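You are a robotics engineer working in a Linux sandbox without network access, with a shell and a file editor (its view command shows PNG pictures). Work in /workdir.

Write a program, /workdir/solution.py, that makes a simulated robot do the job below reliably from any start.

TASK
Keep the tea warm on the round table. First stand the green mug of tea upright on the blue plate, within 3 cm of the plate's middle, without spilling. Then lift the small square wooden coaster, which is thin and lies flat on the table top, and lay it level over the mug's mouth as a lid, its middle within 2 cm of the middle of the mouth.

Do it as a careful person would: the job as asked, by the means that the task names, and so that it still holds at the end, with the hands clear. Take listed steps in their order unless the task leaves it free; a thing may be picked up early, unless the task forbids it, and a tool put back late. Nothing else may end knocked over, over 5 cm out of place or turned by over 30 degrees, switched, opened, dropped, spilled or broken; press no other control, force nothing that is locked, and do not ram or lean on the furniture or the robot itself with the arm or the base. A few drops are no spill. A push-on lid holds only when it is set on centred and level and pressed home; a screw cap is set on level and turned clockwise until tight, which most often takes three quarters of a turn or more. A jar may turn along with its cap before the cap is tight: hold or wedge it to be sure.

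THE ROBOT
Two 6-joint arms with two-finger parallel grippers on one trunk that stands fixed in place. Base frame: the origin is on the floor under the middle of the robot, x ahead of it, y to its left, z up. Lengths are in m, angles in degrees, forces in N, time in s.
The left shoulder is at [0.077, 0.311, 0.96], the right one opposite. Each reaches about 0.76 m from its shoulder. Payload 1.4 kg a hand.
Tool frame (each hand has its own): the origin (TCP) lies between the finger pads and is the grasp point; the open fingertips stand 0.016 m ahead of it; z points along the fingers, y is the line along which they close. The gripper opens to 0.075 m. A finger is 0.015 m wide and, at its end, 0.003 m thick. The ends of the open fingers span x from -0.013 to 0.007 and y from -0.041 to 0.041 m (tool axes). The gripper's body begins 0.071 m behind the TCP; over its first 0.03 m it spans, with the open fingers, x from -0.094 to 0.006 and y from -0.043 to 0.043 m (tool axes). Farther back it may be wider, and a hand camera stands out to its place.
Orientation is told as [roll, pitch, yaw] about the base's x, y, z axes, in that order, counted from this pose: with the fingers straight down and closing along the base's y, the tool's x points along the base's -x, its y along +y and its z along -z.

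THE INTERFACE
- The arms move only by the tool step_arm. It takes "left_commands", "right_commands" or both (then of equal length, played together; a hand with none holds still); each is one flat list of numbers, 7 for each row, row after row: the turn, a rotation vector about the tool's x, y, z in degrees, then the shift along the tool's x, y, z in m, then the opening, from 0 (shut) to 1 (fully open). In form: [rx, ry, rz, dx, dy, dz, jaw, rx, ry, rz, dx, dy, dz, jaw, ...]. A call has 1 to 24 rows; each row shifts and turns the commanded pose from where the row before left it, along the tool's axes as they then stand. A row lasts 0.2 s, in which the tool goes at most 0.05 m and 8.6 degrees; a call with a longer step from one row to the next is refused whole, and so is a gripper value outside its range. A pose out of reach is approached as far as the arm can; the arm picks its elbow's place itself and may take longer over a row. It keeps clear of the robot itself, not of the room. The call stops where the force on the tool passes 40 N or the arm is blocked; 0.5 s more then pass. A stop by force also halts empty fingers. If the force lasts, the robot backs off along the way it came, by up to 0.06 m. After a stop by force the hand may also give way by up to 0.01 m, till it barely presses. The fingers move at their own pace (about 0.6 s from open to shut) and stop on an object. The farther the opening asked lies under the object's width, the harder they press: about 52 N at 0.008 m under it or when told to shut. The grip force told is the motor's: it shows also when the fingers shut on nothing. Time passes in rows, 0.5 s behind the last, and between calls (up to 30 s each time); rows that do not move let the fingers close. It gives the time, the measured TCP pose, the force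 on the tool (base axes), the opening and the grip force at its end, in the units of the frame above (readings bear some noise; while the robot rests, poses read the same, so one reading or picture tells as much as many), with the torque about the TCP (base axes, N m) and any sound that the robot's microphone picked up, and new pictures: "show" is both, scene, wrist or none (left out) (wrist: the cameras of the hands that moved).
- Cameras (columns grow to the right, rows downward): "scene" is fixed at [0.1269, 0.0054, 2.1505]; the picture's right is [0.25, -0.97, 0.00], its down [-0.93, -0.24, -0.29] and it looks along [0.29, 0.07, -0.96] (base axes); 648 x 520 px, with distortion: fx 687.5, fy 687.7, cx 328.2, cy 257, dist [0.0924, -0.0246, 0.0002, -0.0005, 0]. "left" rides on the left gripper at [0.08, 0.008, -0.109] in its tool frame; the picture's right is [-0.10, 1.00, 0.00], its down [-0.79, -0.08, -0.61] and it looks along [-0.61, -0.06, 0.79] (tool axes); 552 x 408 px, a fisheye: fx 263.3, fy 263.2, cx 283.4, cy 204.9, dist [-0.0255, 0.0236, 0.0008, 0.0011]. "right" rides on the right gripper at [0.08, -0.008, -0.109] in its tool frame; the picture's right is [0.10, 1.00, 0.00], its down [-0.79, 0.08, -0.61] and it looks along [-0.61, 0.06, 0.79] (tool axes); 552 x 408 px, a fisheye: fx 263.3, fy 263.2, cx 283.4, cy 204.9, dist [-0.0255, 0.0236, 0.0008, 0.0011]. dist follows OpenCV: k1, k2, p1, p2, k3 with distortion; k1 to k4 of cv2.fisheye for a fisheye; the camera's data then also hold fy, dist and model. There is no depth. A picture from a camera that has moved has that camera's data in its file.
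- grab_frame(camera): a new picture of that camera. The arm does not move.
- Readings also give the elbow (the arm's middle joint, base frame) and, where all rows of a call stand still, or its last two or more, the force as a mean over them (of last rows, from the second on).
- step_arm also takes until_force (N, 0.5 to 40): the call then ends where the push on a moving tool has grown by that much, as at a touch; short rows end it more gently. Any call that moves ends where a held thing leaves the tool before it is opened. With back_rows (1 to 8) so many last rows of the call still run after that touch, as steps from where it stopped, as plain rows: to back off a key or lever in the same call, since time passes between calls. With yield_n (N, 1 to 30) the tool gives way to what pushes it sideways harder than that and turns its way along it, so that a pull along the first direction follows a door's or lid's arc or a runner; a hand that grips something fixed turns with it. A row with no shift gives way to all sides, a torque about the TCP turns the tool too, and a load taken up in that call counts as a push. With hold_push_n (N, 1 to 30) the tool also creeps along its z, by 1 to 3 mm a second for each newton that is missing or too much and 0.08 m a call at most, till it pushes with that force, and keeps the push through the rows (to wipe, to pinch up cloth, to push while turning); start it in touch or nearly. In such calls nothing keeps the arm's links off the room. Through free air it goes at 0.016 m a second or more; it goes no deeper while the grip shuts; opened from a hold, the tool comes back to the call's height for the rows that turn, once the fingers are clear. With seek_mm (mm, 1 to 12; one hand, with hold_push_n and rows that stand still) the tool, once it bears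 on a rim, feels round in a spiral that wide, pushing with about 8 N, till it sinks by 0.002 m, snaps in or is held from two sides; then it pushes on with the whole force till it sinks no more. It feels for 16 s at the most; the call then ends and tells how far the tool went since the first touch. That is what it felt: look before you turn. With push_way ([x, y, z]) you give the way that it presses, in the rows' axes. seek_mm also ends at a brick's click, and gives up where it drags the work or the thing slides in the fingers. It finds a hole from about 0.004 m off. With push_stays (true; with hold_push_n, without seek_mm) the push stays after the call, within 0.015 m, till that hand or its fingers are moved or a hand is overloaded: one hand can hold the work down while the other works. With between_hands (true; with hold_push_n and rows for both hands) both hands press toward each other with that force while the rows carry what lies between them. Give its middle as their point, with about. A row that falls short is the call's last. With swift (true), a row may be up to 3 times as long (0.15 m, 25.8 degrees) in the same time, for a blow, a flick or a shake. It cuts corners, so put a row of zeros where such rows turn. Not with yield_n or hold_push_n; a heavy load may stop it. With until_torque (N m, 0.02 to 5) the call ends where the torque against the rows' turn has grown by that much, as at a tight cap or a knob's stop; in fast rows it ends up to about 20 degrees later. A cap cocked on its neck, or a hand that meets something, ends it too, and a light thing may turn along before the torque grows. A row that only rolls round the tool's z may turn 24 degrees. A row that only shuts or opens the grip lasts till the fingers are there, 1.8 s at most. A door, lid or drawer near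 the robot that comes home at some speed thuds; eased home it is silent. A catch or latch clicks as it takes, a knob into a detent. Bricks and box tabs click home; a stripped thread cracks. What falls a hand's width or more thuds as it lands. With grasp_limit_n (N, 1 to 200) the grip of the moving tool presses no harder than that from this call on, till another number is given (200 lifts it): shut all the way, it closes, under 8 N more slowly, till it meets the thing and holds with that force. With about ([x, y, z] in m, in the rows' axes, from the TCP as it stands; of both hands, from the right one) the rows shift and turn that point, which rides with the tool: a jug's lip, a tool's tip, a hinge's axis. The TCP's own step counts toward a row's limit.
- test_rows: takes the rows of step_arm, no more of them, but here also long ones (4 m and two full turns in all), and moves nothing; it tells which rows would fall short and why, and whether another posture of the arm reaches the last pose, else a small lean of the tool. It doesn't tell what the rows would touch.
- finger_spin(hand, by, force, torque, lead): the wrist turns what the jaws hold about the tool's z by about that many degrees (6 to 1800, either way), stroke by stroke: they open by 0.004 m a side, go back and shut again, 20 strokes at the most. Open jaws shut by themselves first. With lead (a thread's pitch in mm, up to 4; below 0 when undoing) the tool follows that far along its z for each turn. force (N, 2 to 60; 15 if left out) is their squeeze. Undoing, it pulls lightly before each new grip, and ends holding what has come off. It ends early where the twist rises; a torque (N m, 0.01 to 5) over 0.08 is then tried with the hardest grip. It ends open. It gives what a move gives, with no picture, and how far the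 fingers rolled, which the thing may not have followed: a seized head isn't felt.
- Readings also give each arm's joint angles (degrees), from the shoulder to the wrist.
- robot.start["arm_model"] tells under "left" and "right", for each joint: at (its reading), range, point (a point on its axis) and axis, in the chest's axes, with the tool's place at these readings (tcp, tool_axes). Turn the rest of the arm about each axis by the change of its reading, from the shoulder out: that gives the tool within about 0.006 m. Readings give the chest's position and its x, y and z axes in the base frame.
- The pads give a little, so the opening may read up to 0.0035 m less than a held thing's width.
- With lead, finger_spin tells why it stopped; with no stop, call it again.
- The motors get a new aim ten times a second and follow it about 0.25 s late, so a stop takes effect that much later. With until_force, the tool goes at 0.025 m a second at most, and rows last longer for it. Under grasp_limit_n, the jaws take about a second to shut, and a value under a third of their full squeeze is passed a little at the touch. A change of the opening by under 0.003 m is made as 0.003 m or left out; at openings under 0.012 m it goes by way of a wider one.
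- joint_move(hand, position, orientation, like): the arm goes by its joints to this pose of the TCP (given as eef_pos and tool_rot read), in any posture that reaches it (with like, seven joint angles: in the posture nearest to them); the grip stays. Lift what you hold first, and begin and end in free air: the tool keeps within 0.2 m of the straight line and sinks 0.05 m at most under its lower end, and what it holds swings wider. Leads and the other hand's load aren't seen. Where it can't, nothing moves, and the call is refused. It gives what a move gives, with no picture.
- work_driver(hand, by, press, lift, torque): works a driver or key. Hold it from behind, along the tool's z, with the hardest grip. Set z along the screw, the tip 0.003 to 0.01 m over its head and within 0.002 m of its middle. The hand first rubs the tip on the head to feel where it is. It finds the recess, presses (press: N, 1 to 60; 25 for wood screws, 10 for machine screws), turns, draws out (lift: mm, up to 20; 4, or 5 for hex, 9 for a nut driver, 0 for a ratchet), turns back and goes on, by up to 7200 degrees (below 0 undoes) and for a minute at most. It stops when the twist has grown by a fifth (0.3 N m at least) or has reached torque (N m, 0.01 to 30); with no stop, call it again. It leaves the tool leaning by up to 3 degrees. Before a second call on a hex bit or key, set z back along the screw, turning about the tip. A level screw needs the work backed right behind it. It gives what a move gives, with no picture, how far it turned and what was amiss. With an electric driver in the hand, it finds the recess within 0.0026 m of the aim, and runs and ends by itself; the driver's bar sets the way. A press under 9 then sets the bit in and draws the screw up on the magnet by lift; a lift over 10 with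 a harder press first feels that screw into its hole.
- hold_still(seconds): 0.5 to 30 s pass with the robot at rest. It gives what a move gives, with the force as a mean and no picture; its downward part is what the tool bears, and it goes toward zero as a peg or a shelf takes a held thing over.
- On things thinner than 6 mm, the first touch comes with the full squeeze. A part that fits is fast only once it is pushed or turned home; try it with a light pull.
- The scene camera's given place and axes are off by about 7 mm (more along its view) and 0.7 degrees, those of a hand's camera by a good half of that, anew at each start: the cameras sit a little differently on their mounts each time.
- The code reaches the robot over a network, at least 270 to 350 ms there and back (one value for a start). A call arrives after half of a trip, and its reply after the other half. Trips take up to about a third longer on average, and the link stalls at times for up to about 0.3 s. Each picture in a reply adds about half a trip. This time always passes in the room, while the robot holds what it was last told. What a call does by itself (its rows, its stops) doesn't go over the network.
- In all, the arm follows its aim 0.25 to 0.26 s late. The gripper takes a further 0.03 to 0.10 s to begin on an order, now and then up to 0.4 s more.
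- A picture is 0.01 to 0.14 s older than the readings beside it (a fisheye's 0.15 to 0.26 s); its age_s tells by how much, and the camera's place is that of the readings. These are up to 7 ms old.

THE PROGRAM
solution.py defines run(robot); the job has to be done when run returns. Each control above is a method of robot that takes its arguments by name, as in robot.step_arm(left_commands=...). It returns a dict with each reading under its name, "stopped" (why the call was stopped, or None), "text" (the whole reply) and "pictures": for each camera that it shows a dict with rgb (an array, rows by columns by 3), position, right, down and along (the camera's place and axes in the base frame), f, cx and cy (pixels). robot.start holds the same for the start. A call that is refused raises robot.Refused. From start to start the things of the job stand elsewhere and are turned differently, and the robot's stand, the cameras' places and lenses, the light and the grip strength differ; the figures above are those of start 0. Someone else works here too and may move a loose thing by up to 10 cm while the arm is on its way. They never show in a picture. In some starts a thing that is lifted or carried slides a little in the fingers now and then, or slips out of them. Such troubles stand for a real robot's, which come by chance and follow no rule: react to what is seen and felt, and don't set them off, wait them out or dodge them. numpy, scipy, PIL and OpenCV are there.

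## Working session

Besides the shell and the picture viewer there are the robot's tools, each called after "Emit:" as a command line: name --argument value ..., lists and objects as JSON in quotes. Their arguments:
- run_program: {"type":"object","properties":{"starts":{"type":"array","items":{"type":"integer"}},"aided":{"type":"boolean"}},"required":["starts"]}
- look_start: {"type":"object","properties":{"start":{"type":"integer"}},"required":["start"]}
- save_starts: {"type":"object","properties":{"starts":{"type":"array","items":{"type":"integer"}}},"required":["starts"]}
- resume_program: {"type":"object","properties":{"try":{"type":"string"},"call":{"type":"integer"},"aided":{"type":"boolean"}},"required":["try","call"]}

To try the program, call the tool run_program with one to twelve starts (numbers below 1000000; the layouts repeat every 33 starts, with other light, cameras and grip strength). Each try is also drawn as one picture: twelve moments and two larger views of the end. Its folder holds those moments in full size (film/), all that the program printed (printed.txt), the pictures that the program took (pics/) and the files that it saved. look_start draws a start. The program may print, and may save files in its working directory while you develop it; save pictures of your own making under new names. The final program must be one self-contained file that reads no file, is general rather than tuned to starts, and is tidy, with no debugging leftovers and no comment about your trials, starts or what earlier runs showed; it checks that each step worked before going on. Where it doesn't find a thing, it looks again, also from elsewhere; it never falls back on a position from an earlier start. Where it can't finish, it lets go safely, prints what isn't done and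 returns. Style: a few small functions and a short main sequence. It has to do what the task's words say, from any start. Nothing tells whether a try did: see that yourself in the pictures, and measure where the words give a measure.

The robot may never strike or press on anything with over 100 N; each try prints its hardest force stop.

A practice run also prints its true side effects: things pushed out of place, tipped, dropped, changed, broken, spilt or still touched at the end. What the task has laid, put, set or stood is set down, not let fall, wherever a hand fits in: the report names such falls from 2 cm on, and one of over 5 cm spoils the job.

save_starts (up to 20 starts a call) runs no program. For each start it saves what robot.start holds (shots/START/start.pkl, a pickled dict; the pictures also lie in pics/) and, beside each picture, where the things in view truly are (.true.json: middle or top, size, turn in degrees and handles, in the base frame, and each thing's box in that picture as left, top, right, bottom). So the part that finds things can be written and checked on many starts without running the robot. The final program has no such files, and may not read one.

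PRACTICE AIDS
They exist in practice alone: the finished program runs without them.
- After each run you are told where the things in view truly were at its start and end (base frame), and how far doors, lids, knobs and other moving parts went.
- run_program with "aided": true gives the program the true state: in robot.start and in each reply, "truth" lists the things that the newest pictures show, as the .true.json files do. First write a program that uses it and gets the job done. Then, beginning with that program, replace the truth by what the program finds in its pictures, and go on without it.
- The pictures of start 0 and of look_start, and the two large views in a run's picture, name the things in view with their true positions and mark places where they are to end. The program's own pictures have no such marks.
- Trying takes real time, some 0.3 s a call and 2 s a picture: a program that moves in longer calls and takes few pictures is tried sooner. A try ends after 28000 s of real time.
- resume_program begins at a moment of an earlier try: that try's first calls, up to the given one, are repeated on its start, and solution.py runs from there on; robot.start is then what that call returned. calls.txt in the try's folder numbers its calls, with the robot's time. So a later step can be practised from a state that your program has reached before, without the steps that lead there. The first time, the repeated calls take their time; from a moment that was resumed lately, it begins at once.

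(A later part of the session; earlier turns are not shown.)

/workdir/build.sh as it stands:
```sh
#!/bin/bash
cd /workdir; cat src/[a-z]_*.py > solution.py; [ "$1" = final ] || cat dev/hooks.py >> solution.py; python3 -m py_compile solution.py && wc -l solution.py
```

View /workdir/runs/041_start260/film.png

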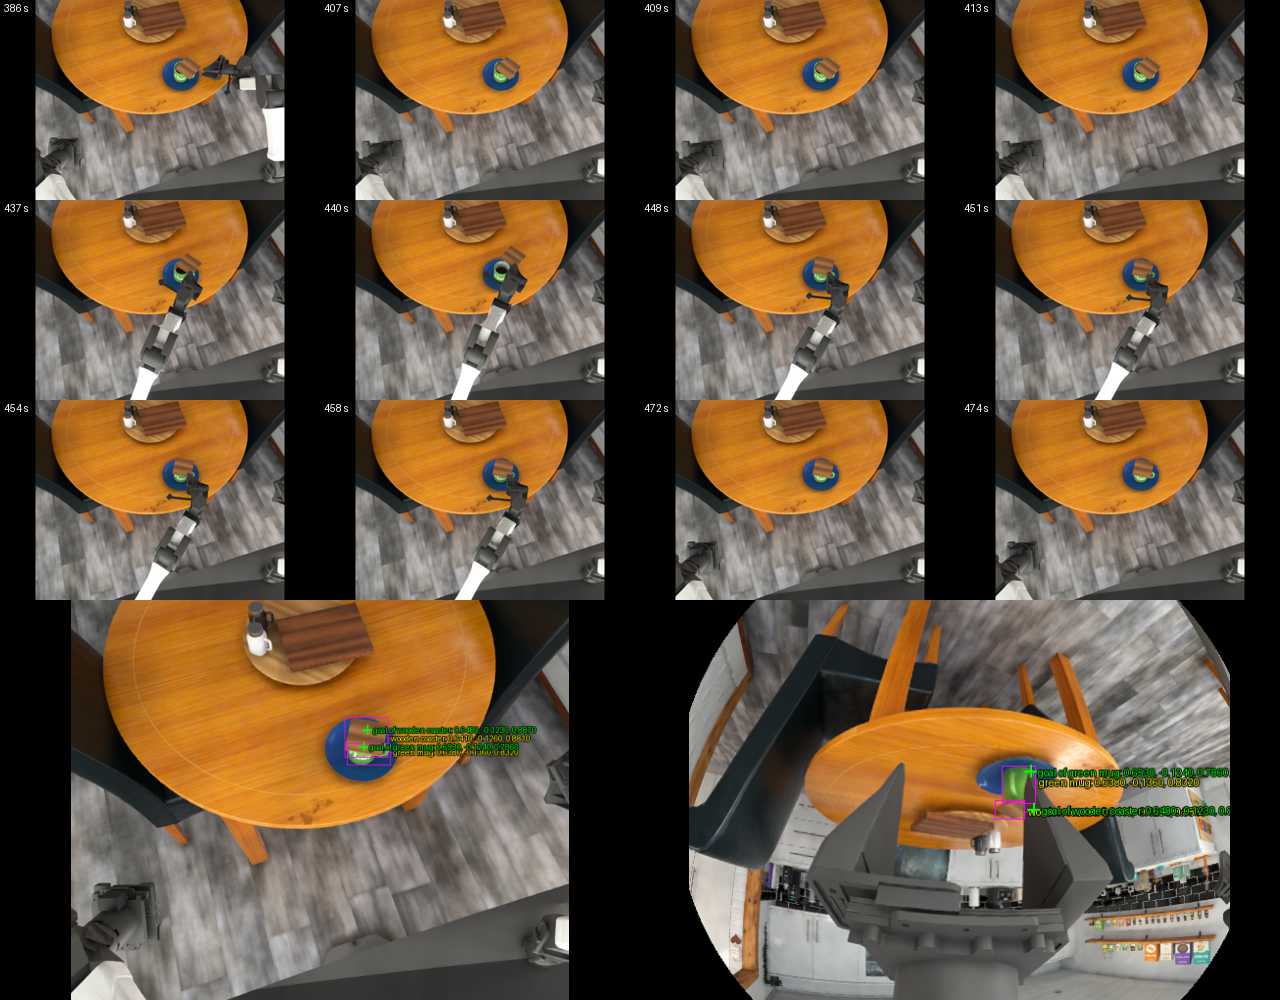

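Emit:
resume_program --try "039_start260" --call 52 --aided true

```text
start 260: the program ran to its end; ended at 301 s after 116 calls; force stops 0; side effects: none; picture: runs/042_start260/film.png
truly, at the start (base frame, m): green mug middle [0.613, 0.167, 0.826], turned -90.0 degrees; waffle plate top [0.644, -0.11, 0.786], turned -71.0 degrees; wooden coaster middle [0.689, -0.34, 0.783], turned -1.0 degrees; side plate middle [0.644, -0.11, 0.79], turned -71.0 degrees
truly, at the end (base frame, m): green mug middle [0.635, -0.143, 0.832], turned -121.0 degrees; wooden coaster middle [0.645, -0.138, 0.881], turned 50.0 degrees
truly, parts that move: bamboo turntable turns from 0 (shut) to 360 (open) degrees: 0 at the start, 0 to 0 on the way, 0 at the end
```

```bash
cd /workdir; d=$(ls -d runs/042*); cut -c1-230 $d/dev.txt | grep -v "^   look"; sed -n 55,80p runs/038_start260/calls.txt | tr '\n' ';'
```

```text
  1 t102 l travel/drive/drive [ 461  220 1002] miss [1 0 2] F [-0.2, -0.3, 0.1] gap 0.0750 trim [0. 0. 0. 0. 0. 0.]  q [-11.3  27.9 -26.1 163.5  -1.    3.8]
   CAL left [-2 -1  3] [ 0. -0.  0.] {'fingers': (np.float64(72.36872271768543), np.float64(80.7062539226627))}
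  3 t107 r travel/drive/drive [ 460 -217 1005] miss [0 3 5] F [2.5, 0.9, 2.1] gap 0.0750 trim [0. 0. 0. 0. 0. 0.]  q [ 11.5  27.8 -26.5 163.8   1.6  -3.9]
   CAL right [ 1  0 -5] [-0.  -0.1  0. ] {'fingers': (np.float64(69.01485804364579), np.float64(76.61520240400844))}
  5 t111 l travel/drive/drive [ 330  430 1031] miss [0 0 1] F [2.7, 1.5, 2.7] gap 0.0750 trim [0. 0. 0. 0. 0. 0.]  q [ 33.4  -6.2  10.3 155.3 -24.9  48.9]
  7 t115 r travel/drive/drive [ 329 -429 1032] miss [-1  1  2] F [1.7, -1.0, 0.8] gap 0.0750 trim [0. 0. 0. 0. 0. 0.]  q [-33.5  -6.2  10.2 155.7  25.4 -48.9]
SURVEY {'table': ([1056, -65, 780], 0), 'plate': ([649, -116, 780], 0), 'mug': ([587, 24, 780], -114), 'coaster': ([684, -332, 780], -1)} inset 131 t296/397 p60/61 m24/28 c41/41
TRUTH {'green mug': ([0.584, 0.001, 0.826], -115.0, 0), 'waffle plate': ([0.653, -0.124, 0.786], -73.0, None), 'wooden coaster': ([0.689, -0.34, 0.783], -1.0, 0)}
 10 t122 r travel/drive/drive [536  28 965] miss [0 2 3] F [-0.7, -1.4, -0.2] gap 0.0400 trim [0. 0. 0. 0. 0. 0.]  q [ 33.6  44.9 -37.9 132.8   5.   -6. ]
NOTE lean [587  24 780] [0. 0.] 110/137 109/137 25/135 19/135 true tilt 0
 13 t127 r travel/drive/drive [545  35 942] miss [ 0 -1  5] F [-7.8, -6.4, -2.5] gap 0.0400 trim [0. 0. 0. 0. 0. 0.]  q [ 34.6  46.3 -37.5 128.9   0.8   1.5]
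 15 t130 r move/drive/drive [554  42 909] miss [ 1 -1  2] F [-2.0, -2.0, 0.5] gap 0.0400 trim [0. 0. 0. 0. 0. 0.]  q [ 34.9  49.4 -35.3 123.5   0.8   1.6]
 17 t133 r move/drive/drive [568  53 858] miss [0 0 2] F [-1.8, -1.2, 0.6] gap 0.0400 trim [ 0.   0.2 -0.2  0.2 -0.   0.2]  q [ 35.   56.7 -37.2 118.4   0.6   2. ]
 19 t137 r pinch/pinch/open [567  53 859] miss [0 0 3] F [-6.7, -4.8, 0.3] gap 0.0067 trim [ 0.1  0.2 -0.1  0.1  0.   0.2]  q [ 35.1  56.7 -37.5 118.5   0.7   2.3]
 20 t138 r pinch/pinch/relax [568  53 860] miss [0 0 1] F [0.5, -0.2, 0.5] gap 0.0067 trim [0. 0. 0. 0. 0. 0.]  q [ 35.   56.7 -37.6 118.6   0.9   2.4]
 21 t140 r move/drive/drive [568  54 862] miss [1 1 3] F [-2.5, -1.6, -3.8] gap 0.0067 trim [0. 0. 0. 0. 0. 0.]  q [ 35.1  56.6 -37.6 118.5   0.7   2.3]
NOTE dip 51 gap 0.0067
 22 t142 r move_mug/drive/drive [563  70 878] miss [0 3 1] F [-13.8, -11.8, -6.1] gap 0.0067 trim [0. 0. 0. 0. 0. 0.]  q [ 39.8  64.  -56.4 132.6 -10.6  -0.7]
 24 t147 r move_mug/drive/drive [637 -85 875] miss [ 0 -2  0] F [-16.8, -6.1, -7.5] gap 0.0057 trim [-0.   0.1 -0.2  0.3 -0.1 -0. ]  q [ 20.   59.  -46.5 126.9   4.6  -0.3]
 26 t150 r move/drive/drive [638 -82 888] miss [ 2  2 12] F [-9.6, -3.3, -4.9] gap 0.0057 trim [ 0.   0.3 -0.5  0.4 -0.2  0. ]  q [ 19.2  63.  -57.4 134.9   5.5  -0.8]
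 28 t153 r move/drive/drive [626 -88 873] miss [-11  -4  -2] F [-12.6, -4.2, -4.4] gap 0.0057 trim [-0.   1.  -1.1  1.4 -0.3 -0.1]  q [ 18.9  65.3 -60.  138.5   5.4  -1.4]
 30 t155 r move/drive/drive [623 -88 869] miss [-13  -4  -7] F [10.9, 4.1, -2.3] gap 0.0055 trim [-0.   0.8 -0.6  1.  -0.3 -0.1]  q [ 19.   65.7 -59.8 138.2   5.3  -1.4]
 32 t158 r move/drive/drive [623 -89 867] miss [-14  -5  -8] F [0.5, 0.5, -5.0] gap 0.0055 trim [-0.   0.5 -0.2  0.8 -0.3 -0.1]  q [ 19.   65.  -58.4 137.6   5.4  -1.3]
 34 t161 r move/drive/drive [624 -89 869] miss [-13  -5  -7] F [9.2, 2.1, -3.0] gap 0.0055 trim [-0.   0.4 -0.3  0.9 -0.3 -0.1]  q [ 19.   64.9 -58.6 137.9   5.4  -1.3]
 36 t164 r move/drive/drive [623 -89 867] miss [0 0 3] F [15.1, 5.4, -1.3] gap 0.0055 trim [-0.   0.3 -0.4  0.9 -0.3 -0. ]  q [ 18.9  64.2 -56.6 136.4   5.4  -1.3]
 37 t165 r move/drive/drive [623 -89 864] miss [0 0 0] F [12.8, 4.3, 3.7] gap 0.0055 trim [-0.   0.3 -0.4  0.9 -0.3 -0. ]  q [ 18.9  64.5 -56.7 136.5   5.4  -1.3]
 39 t168 r set_down/let_go/relax [625 -87 868] miss [0 1 1] F [11.2, 4.0, 3.0] gap 0.0055 trim [0. 0. 0. 0. 0. 0.]  q [ 19.   64.6 -56.9 136.6   5.4  -1.3]
 40 t170 r set_down/let_go/open [624 -88 866] miss [-1  1 -1] F [8.6, 3.3, 1.3] gap 0.0396 trim [0. 0. 0. 0. 0. 0.]  q [ 19.   64.6 -56.7 136.6   5.4  -1.3]
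 41 t172 r move/drive/drive [608 -96 935] miss [-1  1  3] F [11.3, 4.4, 1.6] gap 0.0396 trim [0. 0. 0. 0. 0. 0.]  q [ 18.8  57.6 -58.5 144.3   5.5  -1.4]
 42 t176 r travel/drive/drive [ 333 -432 1038] miss [ 3 -2  8] F [0.4, -0.2, 3.9] gap 0.0396 trim [0. 0. 0. 0. 0. 0.]  q [-33.9  -5.9   7.2 154.4  27.7 -45.8]
SURVEY {'table': ([1056, -65, 780], 0), 'plate': ([649, -117, 780], 0), 'mug': ([640, -122, 786], -123), 'coaster': ([684, -332, 780], -1)} inset 131 c7/35 p70/70 m24/27 c41/41
TRUTH {'green mug': ([0.635, -0.143, 0.832], -121.0, 0), 'waffle plate': ([0.653, -0.124, 0.786], -73.0, None), 'wooden coaster': ([0.689, -0.34, 0.783], -1.0, 0)}
 45 t183 r travel/drive/drive [ 621 -295  915] miss [2 1 8] F [3.2, -0.3, 1.0] gap 0.0000 trim [0. 0. 0. 0. 0. 0.]  q [  0.   49.3 -39.5 135.8   1.4   2.9]
 47 t187 r move/drive/drive [ 639 -294  831] miss [-1  2  2] F [-10.3, 0.7, -0.4] gap 0.0000 trim [0. 0. 0. 0. 0. 0.]  q [ -0.3  56.6 -33.6 123.1   0.3   1.8]
 49 t190 r move/drive/drive [ 648 -296  805] miss [1 0 1] F [-3.4, 0.1, 1.9] gap 0.0000 trim [-0.   0.2 -0.3  0.1 -0.1 -0. ]  q [ -0.5  60.5 -34.7 119.8  -0.1   1.8]
 50 t192 r move/drive/drive [ 647 -295  801] miss [ 0  0 -3] F [-8.6, 0.1, 5.2] gap 0.0000 trim [-0.   0.2 -0.3  0.1 -0.1 -0. ]  q [ -0.5  61.2 -35.3 120.3  -0.1   1.9]
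NOTE press dip 60
 51 t194 r move/drive/drive [ 601 -294  803] miss [ 3  0 -1] F [8.5, 0.6, 1.7] gap 0.0000 trim [-0.   0.2 -0.3  0.1 -0.1 -0. ]  q [ -0.4  48.7 -11.8 108.8  -0.2   1.8]
 53 t197 r move/drive/drive [ 588 -296  802] miss [ 2  0 -2] F [6.4, -0.1, 2.0] gap 0.0000 trim [-0.   0.2 -0.3  0.1 -0.1 -0. ]  q [ -0.6  45.4  -5.7 106.2   0.3   1.4]
 55 t200 r move/drive/drive [ 585 -296  802] miss [ 2  2 -1] F [8.0, 0.9, 2.2] gap 0.0000 trim [-0.   0.2 -0.3  0.1 -0.1 -0. ]  q [ -0.9  44.8  -4.5 105.6   0.6   1.3]
 57 t203 r slide_coaster/let_go/relax [ 585 -296  805] miss [1 1 1] F [0.5, 0.2, 0.0] gap 0.0000 trim [0. 0. 0. 0. 0. 0.]  q [ -0.9  44.6  -4.3 105.3   0.8   1.4]
 58 t205 r move/drive/drive [ 567 -296  870] miss [1 1 1] F [-0.1, 0.6, -2.4] gap 0.0000 trim [0. 0. 0. 0. 0. 0.]  q [ -0.9  35.3  -4.3 114.6   0.8   1.3]
 59 t208 r travel/drive/drive [ 330 -430 1033] miss [0 0 3] F [0.9, -0.1, 1.5] gap 0.0000 trim [0. 0. 0. 0. 0. 0.]  q [-35.5  -7.5  10.6 152.2  27.2 -47.3]
SURVEY {'table': ([1056, -65, 780], 0), 'plate': ([649, -117, 780], 0), 'mug': ([640, -122, 786], -123), 'coaster': ([626, -330, 780], 2)} inset 83 c8/33 p70/70 m24/27 c42/42
TRUTH {'green mug': ([0.635, -0.143, 0.832], -121.0, 0), 'waffle plate': ([0.653, -0.124, 0.786], -73.0, None), 'wooden coaster': ([0.631, -0.338, 0.783], 2.0, 0)}
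 62 t215 r travel/drive/drive [ 602 -323  910] miss [-1  1  3] F [-4.3, -0.5, 0.2] gap 0.0000 trim [0. 0. 0. 0. 0. 0.]  q [ -3.3  42.8 -26.2 129.4  -0.7   3.6]
 64 t218 r move/drive/drive [ 623 -326  830] miss [0 0 0] F [3.1, 0.2, 0.3] gap 0.0000 trim [0. 0. 0. 0. 0. 0.]  q [ -3.4  52.2 -25.1 119.1  -0.7   3.5]
 66 t221 r move/drive/drive [ 631 -326  807] miss [0 0 3] F [-8.2, -0.2, 1.7] gap 0.0000 trim [ 0.1  0.  -0.  -0.  -0.1 -0. ]  q [ -3.3  55.8 -26.  116.   -1.1   3.5]
 67 t223 r move/drive/drive [ 630 -326  802] miss [ 0  0 -2] F [-2.9, 0.1, 6.2] gap 0.0000 trim [ 0.1  0.  -0.  -0.  -0.1 -0. ]  q [ -3.4  56.5 -26.4 116.1  -1.1   3.5]
NOTE press dip 60
 68 t225 r move/drive/drive [ 586 -336  804] miss [1 2 0] F [8.1, 0.0, 1.5] gap 0.0000 trim [ 0.1  0.  -0.  -0.  -0.1 -0. ]  q [ -5.   45.5  -5.7 105.5   0.4   2.2]
 70 t228 r move/drive/drive [ 573 -340  805] miss [2 1 1] F [5.4, -0.1, 2.1] gap 0.0000 trim [ 0.1  0.  -0.  -0.  -0.1 -0. ]  q [ -5.   42.5  -0.1 102.7  -0.7   3.2]
 72 t231 r move/drive/drive [ 568 -340  805] miss [2 3 1] F [4.8, 1.3, 2.9] gap 0.0000 trim [ 0.1  0.  -0.  -0.  -0.1 -0. ]  q [ -5.1  41.7   1.4 102.2  -0.7   3. ]
 74 t234 r move/drive/drive [ 567 -341  805] miss [4 3 1] F [5.8, 1.0, 4.7] gap 0.0000 trim [ 0.1  0.  -0.  -0.  -0.1 -0. ]  q [ -5.1  41.7   1.5 102.1  -0.7   3.1]
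 76 t236 r move/drive/drive [ 564 -342  806] miss [3 4 2] F [6.7, -0.2, 1.2] gap 0.0000 trim [ 0.1  0.  -0.  -0.  -0.1 -0. ]  q [ -5.3  41.    2.4 101.8  -0.7   3.1]
 78 t239 r slide_coaster/let_go/relax [ 565 -341  807] miss [1 1 2] F [1.5, -0.7, 0.9] gap 0.0000 trim [0. 0. 0. 0. 0. 0.]  q [ -5.1  40.8   2.7 101.5  -0.8   3.1]
 79 t242 r move/drive/drive [ 548 -339  873] miss [1 1 3] F [3.4, 0.2, -3.3] gap 0.0000 trim [0. 0. 0. 0. 0. 0.]  q [ -5.2  31.2   2.  111.7  -0.6   3.1]
 80 t245 r travel/drive/drive [ 331 -430 1033] miss [1 0 3] F [2.3, -1.0, 1.2] gap 0.0000 trim [0. 0. 0. 0. 0. 0.]  q [-34.3  -8.2  11.6 150.7  26.1 -45. ]
SURVEY {'table': ([1056, -65, 780], 0), 'plate': ([649, -117, 780], 0), 'mug': ([640, -122, 786], -123), 'coaster': ([568, -339, 780], 2)} inset 29 c8/34 p70/70 m24/27 c39/43
TRUTH {'green mug': ([0.635, -0.143, 0.832], -121.0, 0), 'waffle plate': ([0.653, -0.124, 0.786], -73.0, None), 'wooden coaster': ([0.572, -0.346, 0.783], 2.0, 0)}
 83 t252 r travel/drive/drive [ 485 -389  897] miss [-1  1  0] F [-1.5, 0.2, -0.1] gap 0.0400 trim [0. 0. 0. 0. 0. 0.]  q [-31.6  30.5  47.9  28.2  43.7  77.6]
 85 t256 r move/drive/drive [ 486 -389  847] miss [0 1 1] F [-2.1, 1.8, 3.3] gap 0.0400 trim [0. 0. 0. 0. 0. 0.]  q [-33.6  39.2  45.6  25.7  48.   72.9]
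 87 t259 r move/drive/drive [ 486 -391  799] miss [ 0 -1  1] F [-1.9, 1.0, 3.1] gap 0.0400 trim [-0.   0.1 -0.  -0.1  0.  -0.1]  q [-34.2  51.   42.5  17.2  48.1  72.6]
 88 t261 r move/drive/drive [ 523 -379  789] miss [0 0 2] F [-3.2, 1.1, 3.6] gap 0.0400 trim [ 0.   0.1  0.  -0.1 -0.  -0.1]  q [-29.4  55.4  35.3  17.8  43.7  74.6]
 89 t263 r pinch/pinch/open [ 531 -382  806] miss [ 8 -3 19] F [0.3, -0.5, 4.6] gap 0.0046 trim [ 0.   0.1  0.1  0.3 -0.1 -0. ]  q [-29.4  54.6  34.1  15.9  44.6  76. ]
 90 t264 r pinch/pinch/relax [ 531 -382  809] miss [0 0 3] F [-0.6, 0.7, -3.5] gap 0.0046 trim [0. 0. 0. 0. 0. 0.]  q [-29.5  54.4  34.2  15.4  45.   76.5]
 91 t265 r move/drive/drive [ 531 -382  809] miss [0 0 3] F [-2.3, -0.6, 1.3] gap 0.0046 trim [0. 0. 0. 0. 0. 0.]  q [-29.5  54.5  34.2  15.4  44.9  76.5]
 92 t267 r move/drive/drive [ 530 -382  842] miss [-1  0  1] F [2.4, -1.6, -4.6] gap 0.0046 trim [0. 0. 0. 0. 0. 0.]  q [-29.4  46.8  36.9  20.6  44.6  76.5]
 93 t269 r move/drive/drive [ 568 -371  856] miss [0 0 0] F [0.0, -0.7, -3.6] gap 0.0046 trim [ 0.   0.  -0.1  0.3 -0.  -0.2]  q [-25.5  46.2  29.7  28.1  40.8  77. ]
 96 t274 r travel/drive/drive [ 638 -189  929] miss [ 0  0 -2] F [0.5, 0.8, 0.2] gap 0.0046 trim [0. 0. 0. 0. 0. 0.]  q [ -7.1  63.5 -17.   41.5  69.   89.2]
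 99 t278 r move/drive/drive [ 645 -189  911] miss [1 0 0] F [-2.7, 0.3, 2.2] gap 0.0046 trim [0. 0. 0. 0. 0. 0.]  q [ -6.8  66.3 -16.2  37.1  69.8  91.3]
102 t281 r move/drive/drive [ 643 -190  890] miss [-1  0 -2] F [-10.0, 0.9, 3.8] gap 0.0046 trim [-0.   0.1  0.1 -0.4 -0.   0.3]  q [ -6.8  69.4 -16.6  33.8  69.6  92.3]
105 t285 r move/drive/drive [ 645 -189  879] miss [0 0 3] F [-2.0, 0.3, 2.4] gap 0.0046 trim [ 0.  -0.  -0.1 -0.2  0.   0.1]  q [ -6.8  71.4 -18.   32.6  69.6  92.2]
108 t288 r set_down/let_go/relax [ 645 -191  880] miss [ 0 -1  0] F [-2.2, -0.1, 0.8] gap 0.0046 trim [0. 0. 0. 0. 0. 0.]  q [ -6.9  71.3 -18.   32.7  69.5  92.2]
109 t290 r set_down/let_go/open [ 645 -190  880] miss [0 0 0] F [-0.2, 0.2, -0.1] gap 0.0396 trim [0. 0. 0. 0. 0. 0.]  q [ -6.8  71.3 -18.   32.7  69.5  92.1]
110 t292 r move/drive/drive [ 617 -243  879] miss [ 0  0 -1] F [5.8, -1.5, -3.1] gap 0.0396 trim [0. 0. 0. 0. 0. 0.]  q [-13.   68.6 -10.5  26.3  75.8  93.9]
111 t297 r travel/drive/drive [ 332 -430 1033] miss [2 0 3] F [0.4, 0.8, -0.6] gap 0.0396 trim [0. 0. 0. 0. 0. 0.]  q [-37.3  -8.6  10.2 157.2  28.6 -52.8]
SURVEY {'table': ([1056, -65, 780], 0), 'plate': ([649, -117, 780], 0), 'mug': ([639, -120, 786], -123), 'coaster': ([642, -131, 878], 50)} inset 169 c33/33 p56/70 t172/264 p37/37 m17/18 c2/1 t175/264 p36/37 m17/18 c2/2
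TRUTH {'green mug': ([0.635, -0.143, 0.832], -121.0, 0), 'waffle plate': ([0.653, -0.124, 0.786], -73.0, None), 'wooden coaster': ([0.645, -0.138, 0.881], 50.0, 0)}
Done: the mug stands on the plate with the coaster on it as a lid.
cpu 12 s
55 100.0 s step_arm;56 101.3 s step_arm;57 102.7 s step_arm;58 104.6 s step_arm;59 106.8 s step_arm;60 111.1 s step_arm;61 111.5 s grab_frame;62 116.6 s step_arm;63 117.8 s step_arm;64 120.4 s step_arm;65 121.7 s step_arm;66 123.0 s step_arm;67 125.2 s step_arm;68 128.7 s step_arm;69 129.1 s grab_frame;70 134.0 s step_arm;71 135.2 s step_arm;72 137.6 s step_arm;73 138.8 s step_arm;74 140.5 s step_arm;75 142.7 s step_arm;76 143.8 s joint_move;77 145.9 s step_arm;78 146.9 s step_arm;79 149.4 s step_arm;80 153.2 s step_arm;
```

```bash
cd /workdir; ./build.sh; ls runs | tail -4; diff -rq old/src_038 src
```

```text
1315 solution.py
039_start260
040_start260
041_start260
042_start260
Files old/src_038/c_hand.py and src/c_hand.py differ
Files old/src_038/d_scene.py and src/d_scene.py differ
Files old/src_038/e_plan.py and src/e_plan.py differ
Files old/src_038/f_steps.py and src/f_steps.py differ
```

Emit:
resume_program --try "038_start260" --call 68 --aided true

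```text
start 260: the program ran to its end; ended at 330 s after 108 calls; force stops 0; side effects: none; picture: runs/043_start260/film.png
truly, at the start (base frame, m): green mug middle [0.613, 0.167, 0.826], turned -90.0 degrees; waffle plate top [0.644, -0.11, 0.786], turned -71.0 degrees; wooden coaster middle [0.689, -0.34, 0.783], turned -1.0 degrees; side plate middle [0.644, -0.11, 0.79], turned -71.0 degrees
truly, at the end (base frame, m): green mug middle [0.636, -0.122, 0.832], turned -123.0 degrees; waffle plate top [0.644, -0.11, 0.786], turned -72.0 degrees; wooden coaster middle [0.642, -0.104, 0.881], turned -69.0 degrees
truly, parts that move: bamboo turntable turns from 0 (shut) to 360 (open) degrees: 0 at the start, 0 to 0 on the way, 0 at the end
Setback: the right hand doesn't see the coaster where it was
Setback: the right hand doesn't see the coaster where it was
```

```bash
cd /workdir; cut -c1-235 runs/043_start260/dev.txt
```

```text
  1 t133 l travel/drive/drive [ 460  218 1003] miss [ 0 -2  3] F [-7.9, 1.2, -3.9] gap 0.0745 trim [0. 0. 0. 0. 0. 0.]  q [-11.5  27.7 -26.1 163.7  -1.2   3.6]
   CAL left [-2 -1  2] [ 0. -0.  0.] {'fingers': (np.float64(77.72449226248551), np.float64(84.57883707378821))}
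  3 t137 r travel/drive/drive [ 460 -217 1001] miss [0 3 1] F [10.0, 1.7, 2.9] gap 0.0750 trim [0. 0. 0. 0. 0. 0.]  q [ 11.5  28.2 -26.4 164.    1.3  -3.6]
   CAL right [ 1  0 -6] [-0.  -0.1  0. ] {'fingers': (np.float64(79.39970717168376), np.float64(86.26596230504127))}
  5 t141 l travel/drive/drive [ 330  429 1032] miss [ 0 -1  2] F [2.0, 1.2, 2.1] gap 0.0745 trim [0. 0. 0. 0. 0. 0.]  q [ 33.4  -6.6  10.6 155.  -25.1  48.6]
  7 t145 r travel/drive/drive [ 329 -429 1029] miss [-1  1 -1] F [3.1, -1.8, 2.6] gap 0.0750 trim [0. 0. 0. 0. 0. 0.]  q [-33.4  -6.4  10.9 155.1  24.8 -48.7]
SURVEY {'table': ([1056, -65, 780], 0), 'plate': ([640, -103, 780], 0), 'mug': ([642, -101, 786], -123), 'coaster': ([776, -328, 780], 0)} inset 204 t307/404 p70/70 m23/27 c39/40
TRUTH {'green mug': ([0.636, -0.122, 0.832], -123.0, 0), 'waffle plate': ([0.644, -0.11, 0.786], -72.0, None), 'wooden coaster': ([0.781, -0.337, 0.783], -1.0, 0)}
 10 t152 r travel/drive/drive [ 690 -359  898] miss [-1  0  4] F [-5.1, 0.2, 0.2] gap 0.0000 trim [0. 0. 0. 0. 0. 0.]  q [ -5.4  53.6 -34.  112.3   0.3  -0.5]
   look 011_right coaster err [ -6  10 -14] [-0.9  4.1  1.5] chg [ -6  10 -14] miss [ -7  10 -10] [-1.   3.9  1.7] t111/127 p33/33 m2/3 c64/66|t112/127 p33/33 m2/4 c64/66  
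 12 t156 r move/drive/drive [ 722 -362  825] miss [-1  0 -1] F [-14.9, 1.8, -1.2] gap 0.0000 trim [0. 0. 0. 0. 0. 0.]  q [ -6.4  68.  -46.9 108.4   0.9   0.8]
   look 013_right coaster err [ -9  12 -15] [-0.9  4.1  1.5] chg [-3  2  0] miss [-1  2  3] [-0.2 -0.6  0.3] t100/106 p7/7 m0/0 c64/64|t100/106 p7/7 m0/0 c64/64  
 14 t159 r move/drive/drive [ 735 -363  815] miss [ 2  0 13] F [-3.0, -0.2, 1.3] gap 0.0000 trim [ 0.   0.4 -1.   0.8 -0.   0.1]  q [ -6.5  75.  -57.8 111.    0.8   1.1]
 15 t161 r move/drive/drive [ 730 -362  799] miss [-3  1 -3] F [4.8, -0.1, 6.4] gap 0.0000 trim [ 0.   0.4 -1.   0.8 -0.   0.1]  q [ -6.5  77.2 -60.1 113.6   0.8   1. ]
NOTE press dip 45
 16 t163 r move/drive/drive [ 658 -360  761] miss [-26   3 -41] F [12.5, -0.7, -2.5] gap 0.0000 trim [ 0.   0.4 -1.   0.8 -0.   0.1]  q [ -7.1  61.7 -24.2 100.4   1.1   0.9]
   look 017_right table err [ -9  12 -15] [-0.9  4.1  1.5] chg [0 0 0] miss [-2  0 -8] [ 0.1  1.1 -0.4] t93/104 p16/17 m0/0 c7/61|t95/103 p16/16 m0/0 c8/61  inset 149.8
Setback: the right hand doesn't see the coaster where it was
 18 t166 r withdraw/let_go/relax [ 684 -361  798] miss [1 1 3] F [8.5, -0.9, -0.7] gap 0.0000 trim [0. 0. 0. 0. 0. 0.]  q [ -7.   60.  -25.6  96.5   1.1   0.9]
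 19 t168 r move/drive/drive [ 660 -359  857] miss [2 1 3] F [7.0, -0.5, -0.9] gap 0.0000 trim [0. 0. 0. 0. 0. 0.]  q [ -7.1  48.7 -18.1 100.2   1.1   0.9]
 20 t172 r travel/drive/drive [ 330 -431 1031] miss [ 0 -1  1] F [2.2, -0.7, 1.7] gap 0.0000 trim [0. 0. 0. 0. 0. 0.]  q [-36.3  -5.7   7.9 153.9  28.3 -48.7]
SURVEY {'table': ([1056, -65, 780], 0), 'plate': ([640, -103, 780], 0), 'mug': ([642, -101, 786], -123), 'coaster': ([762, -335, 780], 83)} inset 189 c9/31 p70/70 m22/27 c38/40
TRUTH {'green mug': ([0.636, -0.122, 0.832], -123.0, 0), 'waffle plate': ([0.644, -0.11, 0.786], -72.0, None), 'wooden coaster': ([0.766, -0.344, 0.783], -8.0, 0)}
 23 t179 r travel/drive/drive [ 678 -362  904] miss [1 0 7] F [-4.0, 0.1, -0.9] gap 0.0000 trim [0. 0. 0. 0. 0. 0.]  q [ -7.2  52.1 -35.6 114.8   1.6   0. ]
   look 024_right coaster err [ -6  10 -15] [-0.8  4.   1.5] chg [ 3 -2  0] miss [ 4 -2  7] [-0.2 -0.8  0.5] t106/131 p31/31 m0/0 c66/70|t106/131 p31/31 m0/0 c66/70  
 25 t183 r move/drive/drive [ 706 -365  827] miss [ 0 -1  0] F [-15.0, 1.2, 0.2] gap 0.0000 trim [0. 0. 0. 0. 0. 0.]  q [ -7.   66.9 -47.7 114.6   1.4   0.4]
   look 026_right coaster err [ -9   9 -14] [-0.7  4.1  1.5] chg [-3 -1  1] miss [-3 -1  2] [ 0.1 -0.3  0.2] t109/118 p14/14 m0/0 c63/64|t109/118 p14/14 m0/0 c63/64  
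 27 t186 r move/drive/drive [ 721 -366  815] miss [ 5 -1 13] F [-18.1, 1.3, 1.3] gap 0.0000 trim [ 0.   0.2 -0.4  0.4 -0.1  0.1]  q [ -6.7  73.6 -57.1 115.5   0.8   0.6]
 28 t188 r move/drive/drive [ 715 -367  800] miss [ 0 -1 -2] F [8.9, -1.6, 5.6] gap 0.0000 trim [ 0.   0.2 -0.4  0.4 -0.1  0.1]  q [ -6.8  76.  -60.  118.3   0.7   0.6]
NOTE press dip 48
 29 t190 r move/drive/drive [ 642 -369  765] miss [-26   4 -38] F [12.2, -1.8, -0.8] gap 0.0000 trim [ 0.   0.2 -0.4  0.4 -0.1  0.1]  q [ -8.   60.2 -24.1 105.6   1.6  -0.1]
   look 030_right table err [ -9   9 -14] [-0.7  4.1  1.5] chg [0 0 0] miss [-3  0 -8] [ 0.   1.2 -0.1] t99/108 p20/22 m0/0 c7/58|t100/108 p19/22 m0/0 c8/56  inset 129.2
Setback: the right hand doesn't see the coaster where it was
 31 t194 l travel/drive/drive [ 380  371 1080] miss [-1  1  0] F [-0.7, -0.9, -1.8] gap 0.0745 trim [0. 0. 0. 0. 0. 0.]  q [ 21.1   1.1  -7.3 164.5 -28.2  50.3]
 33 t196 r withdraw/let_go/relax [ 664 -371  796] miss [-1  2  1] F [-10.9, 2.1, 0.9] gap 0.0000 trim [0. 0. 0. 0. 0. 0.]  q [ -7.9  58.1 -23.9 100.9   1.8  -0.2]
 34 t199 r move/drive/drive [ 643 -369  859] miss [1 1 3] F [7.3, -0.6, -0.7] gap 0.0000 trim [0. 0. 0. 0. 0. 0.]  q [ -8.   47.4 -18.6 106.    1.8  -0.2]
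 35 t202 r travel/drive/drive [ 381 -370 1082] miss [1 0 2] F [2.0, -0.9, 1.3] gap 0.0000 trim [0. 0. 0. 0. 0. 0.]  q [-22.6   0.8  -9.1 162.   29.8 -49.3]
SURVEY {'table': ([1056, -65, 780], 0), 'plate': ([640, -103, 780], 0), 'mug': ([642, -101, 786], -123), 'coaster': ([749, -339, 780], 79)} inset 177 c9/31 p70/70 m22/27 c38/40
TRUTH {'green mug': ([0.636, -0.122, 0.832], -123.0, 0), 'waffle plate': ([0.644, -0.11, 0.786], -72.0, None), 'wooden coaster': ([0.754, -0.348, 0.783], -11.0, 0)}
 38 t209 r travel/drive/drive [ 668 -365  905] miss [ 1 -1  5] F [9.1, -1.6, 1.5] gap 0.0000 trim [0. 0. 0. 0. 0. 0.]  q [ -7.2  53.2 -40.1 122.    1.5  -0. ]
   look 039_right coaster err [ -7  10 -14] [-0.7  4.   1.5] chg [2 0 0] miss [3 0 4] [-0.  -0.9  0.3] t108/135 p34/35 m15/15 c68/71|t108/135 p34/35 m15/15 c68/71  
 40 t213 r move/drive/drive [ 694 -367  831] miss [1 0 3] F [-14.8, 2.2, 0.4] gap 0.0000 trim [0. 0. 0. 0. 0. 0.]  q [ -7.2  64.5 -44.8 116.    1.5   0.2]
   look 041_right coaster err [ -9  10 -13] [-0.6  4.   1.7] chg [-1  0  1] miss [ 0 -1  4] [ 0.2 -0.4  0.3] t115/121 p20/20 m0/0 c64/65|t115/121 p20/20 m0/0 c64/65  
 42 t216 r move/drive/drive [ 702 -367  803] miss [1 0 0] F [-12.9, 2.1, 0.4] gap 0.0000 trim [ 0.   0.1 -0.   0.  -0.1  0. ]  q [ -7.   70.7 -50.3 115.4   1.    0.2]
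 43 t218 r move/drive/drive [ 702 -367  802] miss [ 0  0 -1] F [-12.3, 1.4, 4.1] gap 0.0000 trim [ 0.   0.1 -0.   0.  -0.1  0. ]  q [ -7.   70.9 -50.6 115.8   0.9   0.4]
NOTE press dip 50
 44 t220 r move/drive/drive [ 654 -367  799] miss [ 0  2 -4] F [10.2, -0.5, 3.1] gap 0.0000 trim [ 0.   0.1 -0.   0.  -0.1  0. ]  q [ -7.7  55.9 -20.7 101.1   1.6  -0.1]
   look 045_right table err [ -6  11 -11] [-0.7  3.9  2.2] chg [3 2 2] miss [4 3 0] [ 0.1 -0.5  0.6] t105/117 p24/26 m0/0 c50/56|t105/116 p24/26 m0/0 c50/56  inset 146.6
 46 t222 r move/drive/drive [ 639 -368  803] miss [2 2 0] F [8.6, -0.2, 2.0] gap 0.0000 trim [ 0.   0.1 -0.   0.  -0.1  0. ]  q [ -8.1  51.2 -11.7  95.9   1.5  -0.1]
   look 047_right table err [ -3   7 -10] [-0.6  3.9  3. ] chg [ 3 -4  1] miss [ 5 -2  0] [ 0.  -0.8  1. ] t91/110 p27/27 m14/25 c48/56|t94/112 p25/27 m14/24 c48/56  inset 131.7
 48 t226 r slide_coaster/let_go/relax [ 642 -371  805] miss [1 1 2] F [-3.5, -0.1, 0.0] gap 0.0000 trim [0. 0. 0. 0. 0. 0.]  q [ -8.1  51.  -11.4  95.5   1.7  -0. ]
 49 t228 r move/drive/drive [ 621 -369  868] miss [2 1 3] F [5.6, 0.0, -1.8] gap 0.0000 trim [0. 0. 0. 0. 0. 0.]  q [ -8.3  40.5  -7.8 102.2   1.9  -0.1]
 50 t230 l travel/drive/drive [ 331  428 1032] miss [ 1 -2  2] F [1.4, 0.8, 2.0] gap 0.0745 trim [0. 0. 0. 0. 0. 0.]  q [ 33.3  -6.4  10.4 155.2 -25.5  49.2]
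 52 t235 r travel/drive/drive [ 332 -431 1033] miss [ 2 -1  3] F [0.7, 0.4, 1.8] gap 0.0000 trim [0. 0. 0. 0. 0. 0.]  q [-35.5  -7.6  10.2 152.7  27.2 -46.7]
SURVEY {'table': ([1056, -65, 780], 0), 'plate': ([640, -102, 780], 0), 'mug': ([642, -101, 786], -123), 'coaster': ([693, -341, 780], 76)} inset 132 c9/31 p70/70 m22/27 c40/41
TRUTH {'green mug': ([0.636, -0.122, 0.832], -123.0, 0), 'waffle plate': ([0.644, -0.11, 0.786], -72.0, None), 'wooden coaster': ([0.697, -0.35, 0.783], -14.0, 0)}
 55 t242 r travel/drive/drive [ 661 -332  901] miss [-2  2 -2] F [-6.3, -0.2, -3.3] gap 0.0000 trim [0. 0. 0. 0. 0. 0.]  q [ -3.5  54.2 -42.9 129.2  -1.8   3.8]
   look 056_right coaster err [ -8   8 -12] [-0.8  4.1  2. ] chg [-5  1 -2] miss [-6  3 -1] [-0.3  0.2 -0.7] t113/146 p40/41 m39/49 c77/78|t112/145 p40/41 m39/49 c77/78  
 57 t245 r move/drive/drive [ 687 -335  830] miss [1 1 2] F [3.6, 0.6, 1.0] gap 0.0000 trim [0. 0. 0. 0. 0. 0.]  q [ -3.8  63.6 -43.6 117.7  -1.2   3.5]
   look 058_right coaster err [ -9  10 -11] [-1.   4.2  1.9] chg [-1  2  1] miss [-1  3  2] [ 0.1 -0.1 -0.3] t116/130 p31/31 m0/0 c79/78|t116/130 p31/31 m0/0 c79/78  
 59 t248 r move/drive/drive [ 699 -337  805] miss [ 4 -1  2] F [10.5, -0.8, 1.0] gap 0.0000 trim [-0.   0.   0.   0.   0.  -0.2]  q [ -4.3  69.7 -49.3 116.5  -0.5   2.8]
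 60 t250 r move/drive/drive [ 696 -337  802] miss [ 2  0 -1] F [-6.0, -0.1, 3.2] gap 0.0000 trim [-0.   0.   0.   0.   0.  -0.2]  q [ -4.2  69.1 -47.5 115.7  -0.8   2.9]
NOTE press dip 51
 61 t252 r move/drive/drive [ 636 -347  802] miss [ 1  1 -2] F [8.4, -0.1, 3.2] gap 0.0000 trim [-0.   0.   0.   0.   0.  -0.2]  q [ -5.9  52.  -14.4  99.9   0.8   1.4]
   look 062_right table err [ -5   9 -10] [-0.8  3.9  2.5] chg [ 5 -2  2] miss [ 5 -1  0] [ 0.4 -0.6  1.2] t91/120 p28/31 m17/30 c71/70|t91/122 p27/31 m17/30 c71/70  inset 81.4
 63 t256 r move/drive/drive [ 589 -354  803] miss [1 2 0] F [6.3, 1.0, 2.4] gap 0.0000 trim [-0.   0.   0.   0.   0.  -0.2]  q [-7.1 41.9  4.5 91.5  1.   1. ]
   look 064_right table err [-6  5 -9] [-0.6  3.7  3.2] chg [-1 -3  1] miss [ 0 -2  1] [ 0.4 -0.5  0.9] t90/118 p30/28 m29/45 c70/70|t92/116 p29/27 m29/44 c69/70  inset 34.7
 65 t259 r move/drive/drive [ 582 -355  804] miss [2 1 1] F [4.6, -1.3, 2.4] gap 0.0000 trim [-0.   0.   0.   0.   0.  -0.2]  q [-6.6 40.6  7.  89.9 -0.1  1.6]
   look 066_right table err [-6  2 -9] [-0.6  3.8  3.3] chg [ 0 -4  0] miss [ 2 -2  1] [ 0.  -0.7  0.4] t88/114 p29/26 m32/47 c68/69|t90/117 p27/26 m31/47 c68/69  inset 30.0
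 67 t261 r move/drive/drive [ 576 -357  804] miss [ 1 -1  1] F [3.3, -0.3, 2.6] gap 0.0000 trim [-0.   0.   0.   0.   0.  -0.2]  q [-6.6 39.7  8.8 89.1 -0.   1.8]
   look 068_right table err [-5 -1 -9] [-0.6  3.8  3.5] chg [ 1 -3  0] miss [ 1 -4  1] [-0.  -0.7  0.5] t89/116 p26/26 m33/48 c69/69|t90/115 p25/25 m33/48 c69/69  inset 26.1
 69 t264 r slide_coaster/let_go/relax [ 577 -361  806] miss [ 0 -1  2] F [-5.4, 0.6, -0.1] gap 0.0000 trim [0. 0. 0. 0. 0. 0.]  q [-6.5 39.4  9.  88.9 -0.4  2. ]
 70 t267 r move/drive/drive [ 557 -358  871] miss [2 0 4] F [2.5, 0.0, -2.1] gap 0.0000 trim [0. 0. 0. 0. 0. 0.]  q [-6.6 28.3 10.7 97.9 -0.3  1.8]
 71 t270 r travel/drive/drive [ 330 -431 1031] miss [ 0 -1  1] F [-0.5, 0.4, -0.2] gap 0.0000 trim [0. 0. 0. 0. 0. 0.]  q [-34.1  -8.8  12.1 151.3  26.3 -44.6]
SURVEY {'table': ([1056, -65, 780], 0), 'plate': ([640, -103, 780], 0), 'mug': ([642, -101, 786], -123), 'coaster': ([577, -355, 780], 74)} inset 29 c9/31 p70/70 m23/27 c37/43
TRUTH {'green mug': ([0.636, -0.122, 0.832], -123.0, 0), 'waffle plate': ([0.644, -0.11, 0.786], -72.0, None), 'wooden coaster': ([0.581, -0.362, 0.783], -15.0, 0)}
 74 t277 r travel/drive/drive [ 485 -398  895] miss [-2 -1 -1] F [-0.2, -0.7, 2.7] gap 0.0400 trim [0. 0. 0. 0. 0. 0.]  q [-33.2  31.2  44.5  33.2  49.7  74.2]
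   look 075_right coaster err [  2  11 -11] [0.9 2.5 0.4] chg [ 7 12 -3] miss [ 6 12 -4] [ 1.2 -1.5 -3.3] t83/110 p0/3 m0/0 c69/69|t87/109 p0/1 m0/0 c69/69  
 76 t280 r move/drive/drive [ 487 -397  847] miss [0 0 1] F [-1.8, 0.4, 4.3] gap 0.0400 trim [0. 0. 0. 0. 0. 0.]  q [-35.5  40.   40.8  33.3  54.   68.1]
   look 077_right coaster err [  3  14 -11] [1.2 2.3 0.5] chg [1 2 1] miss [1 3 2] [ 0.2 -0.4 -0. ] t63/108 p2/6 m0/0 c59/59|t63/108 p3/6 m0/0 c59/59  
 78 t284 r move/drive/drive [ 487 -396  799] miss [1 1 0] F [-3.0, 1.7, 5.3] gap 0.0400 trim [-0.   0.1 -0.1  0.1  0.1 -0.1]  q [-35.7  51.1  38.1  25.4  54.   67.8]
 79 t286 r move/drive/drive [ 523 -385  789] miss [ 1 -2  2] F [-2.5, 1.3, 2.9] gap 0.0400 trim [-0.1 -0.  -0.1  0.5  0.1 -0.3]  q [-31.2  55.3  31.4  25.1  50.1  70.2]
 80 t288 r pinch/pinch/open [ 528 -386  806] miss [ 6 -3 18] F [-0.9, -0.3, 2.1] gap 0.0048 trim [ 0.  -0.  -0.   0.7 -0.  -0.2]  q [-31.3  55.   30.3  21.9  52.1  71. ]
 81 t289 r pinch/pinch/relax [ 528 -385  810] miss [0 1 4] F [0.5, -0.7, 0.4] gap 0.0046 trim [0. 0. 0. 0. 0. 0.]  q [-31.4  54.8  30.3  20.9  52.6  71.5]
 82 t290 r move/drive/drive [ 528 -385  809] miss [0 1 4] F [-0.6, 0.2, 1.5] gap 0.0046 trim [0. 0. 0. 0. 0. 0.]  q [-31.3  54.9  30.3  20.8  52.6  71.5]
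 83 t292 r move/drive/drive [ 527 -385  842] miss [-1  1  1] F [2.7, -1.7, -5.4] gap 0.0046 trim [0. 0. 0. 0. 0. 0.]  q [-31.4  47.4  33.   26.3  52.2  71.2]
 84 t294 r move/drive/drive [ 565 -373  857] miss [ 1 -1  1] F [-1.1, 0.5, -0.9] gap 0.0046 trim [ 0.   0.1 -0.2  0.3 -0.  -0.1]  q [-27.1  47.3  26.4  31.8  48.1  72.7]
   look 085_right table err [  0  11 -13] [1.  2.9 0.4] chg [-4 -3 -2] miss [-3 -4 -1] [-0.6  0.2 -0. ] t59/71 p0/0 m0/0|t59/70 p0/0 m0/0|c38/44|c38/44 held [ 616 -345  838] tilt [9.9 8.3] grip [ 7 -2 65] 
 87 t301 r travel/drive/drive [581 -69 929] miss [-1  2 -1] F [1.4, 0.2, 2.2] gap 0.0046 trim [0. 0. 0. 0. 0. 0.]  q [ 37.4  51.5  15.3  15.2 -70.4  83. ]
   look 088_right mug err [ 14   8 -18] [-5.4  4.6 -1. ] chg [15 -3 -5] miss [13 -1 -6] [-6.5  2.1 -1.2] t24/107 p64/70 m66/129|t42/106 p65/67 m90/128|c38/43|c38/43 held [651 -97 923] tilt [1.9 6.5] grip [10 -1 60] 
 90 t304 r move/drive/drive [580 -74 907] miss [-1 -1 -3] F [0.9, 0.5, -1.0] gap 0.0046 trim [0. 0. 0. 0. 0. 0.]  q [ 38.2  50.7  20.3  17.  -70.2  94.3]
   look 091_right mug err [ 14   5 -19] [-5.6  4.7 -0.9] chg [ 0 -3 -1] miss [-1 -4 -4] [-0.8  0.8 -0.1] t53/86 p65/69 m50/87|t53/86 p65/69 m51/87|c32/37|c32/37 held [ 636 -102  904] tilt [0.7 0.8] grip [10 -1 60] 
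 93 t308 r move/drive/drive [581 -74 893] miss [0 0 1] F [-2.3, -2.1, 0.2] gap 0.0046 trim [-0.  -0.  -0.1 -0.2  0.1  0.1]  q [ 38.5  54.2  18.6  14.  -70.6  94.7]
   look 094_right mug err [ 15   5 -18] [-5.5  4.7 -0.9] chg [1 0 1] miss [0 0 2] [ 0.4 -0.4 -0. ] t45/71 p70/75 m65/84|t45/70 p70/75 m62/84|c33/37|c33/37 held [637 -98 893] tilt [-0.6 -0.3] grip [10 -1 60] 
 96 t311 r move/drive/drive [583 -73 880] miss [1 1 4] F [-1.4, -2.0, 2.8] gap 0.0046 trim [-0.   0.  -0.1 -0.1  0.1  0. ]  q [ 38.5  57.2  17.2  12.1 -70.6  94.7]
   look 097_right mug err [ 14   6 -17] [-5.4  4.6 -0.9] chg [0 1 1] miss [1 2 5] [ 0.3 -0.3 -0. ] t34/65 p65/74 m43/56|t34/65 p65/73 m42/56|c34/38|c34/38 held [638 -96 880] tilt [-0.9 -0.7] grip [10 -1 60] 
 99 t315 r set_down/let_go/relax [583 -72 881] miss [0 0 1] F [2.0, 1.2, -1.5] gap 0.0046 trim [0. 0. 0. 0. 0. 0.]  q [ 38.4  57.   17.2  12.2 -70.6  94.8]
100 t316 r set_down/let_go/open [583 -72 881] miss [0 0 1] F [0.2, 0.5, -0.1] gap 0.0396 trim [0. 0. 0. 0. 0. 0.]  q [ 38.4  57.1  17.2  12.2 -70.6  94.7]
101 t318 r move/drive/drive [532 -40 882] miss [0 0 1] F [1.6, 1.4, -0.8] gap 0.0396 trim [0. 0. 0. 0. 0. 0.]  q [ 46.1  56.1  21.7   6.1 -77.9  92.3]
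103 t326 r travel/drive/drive [ 331 -431 1031] miss [ 1 -1  1] F [2.9, -1.1, 1.5] gap 0.0396 trim [0. 0. 0. 0. 0. 0.]  q [-40.7  -7.    8.3 160.2  34.3 -54.9]
   look 106_right plate err [-2 17 -7] [2.4 1.7 1.8] chg [-17  11  10] miss [-17  11  10] [ 7.9 -2.9  2.6] t11/254 p0/24 m0/18 c0/0|t164/256 p38/38 m20/37 c7/10  inset 171.6
SURVEY {'table': ([1056, -65, 780], 0), 'plate': ([640, -103, 780], 0), 'mug': ([640, -100, 786], -123), 'coaster': ([639, -97, 878], 22)} inset 171 c34/35 p62/70 t11/254 p0/24 m0/18 c0/0 t164/256 p38/38 m20/37 c7/10
TRUTH {'green mug': ([0.636, -0.122, 0.832], -123.0, 0), 'waffle plate': ([0.644, -0.11, 0.786], -72.0, None), 'wooden coaster': ([0.642, -0.104, 0.881], -69.0, 0)}
Done: the mug stands on the plate with the coaster on it as a lid.
cpu 13 s
```

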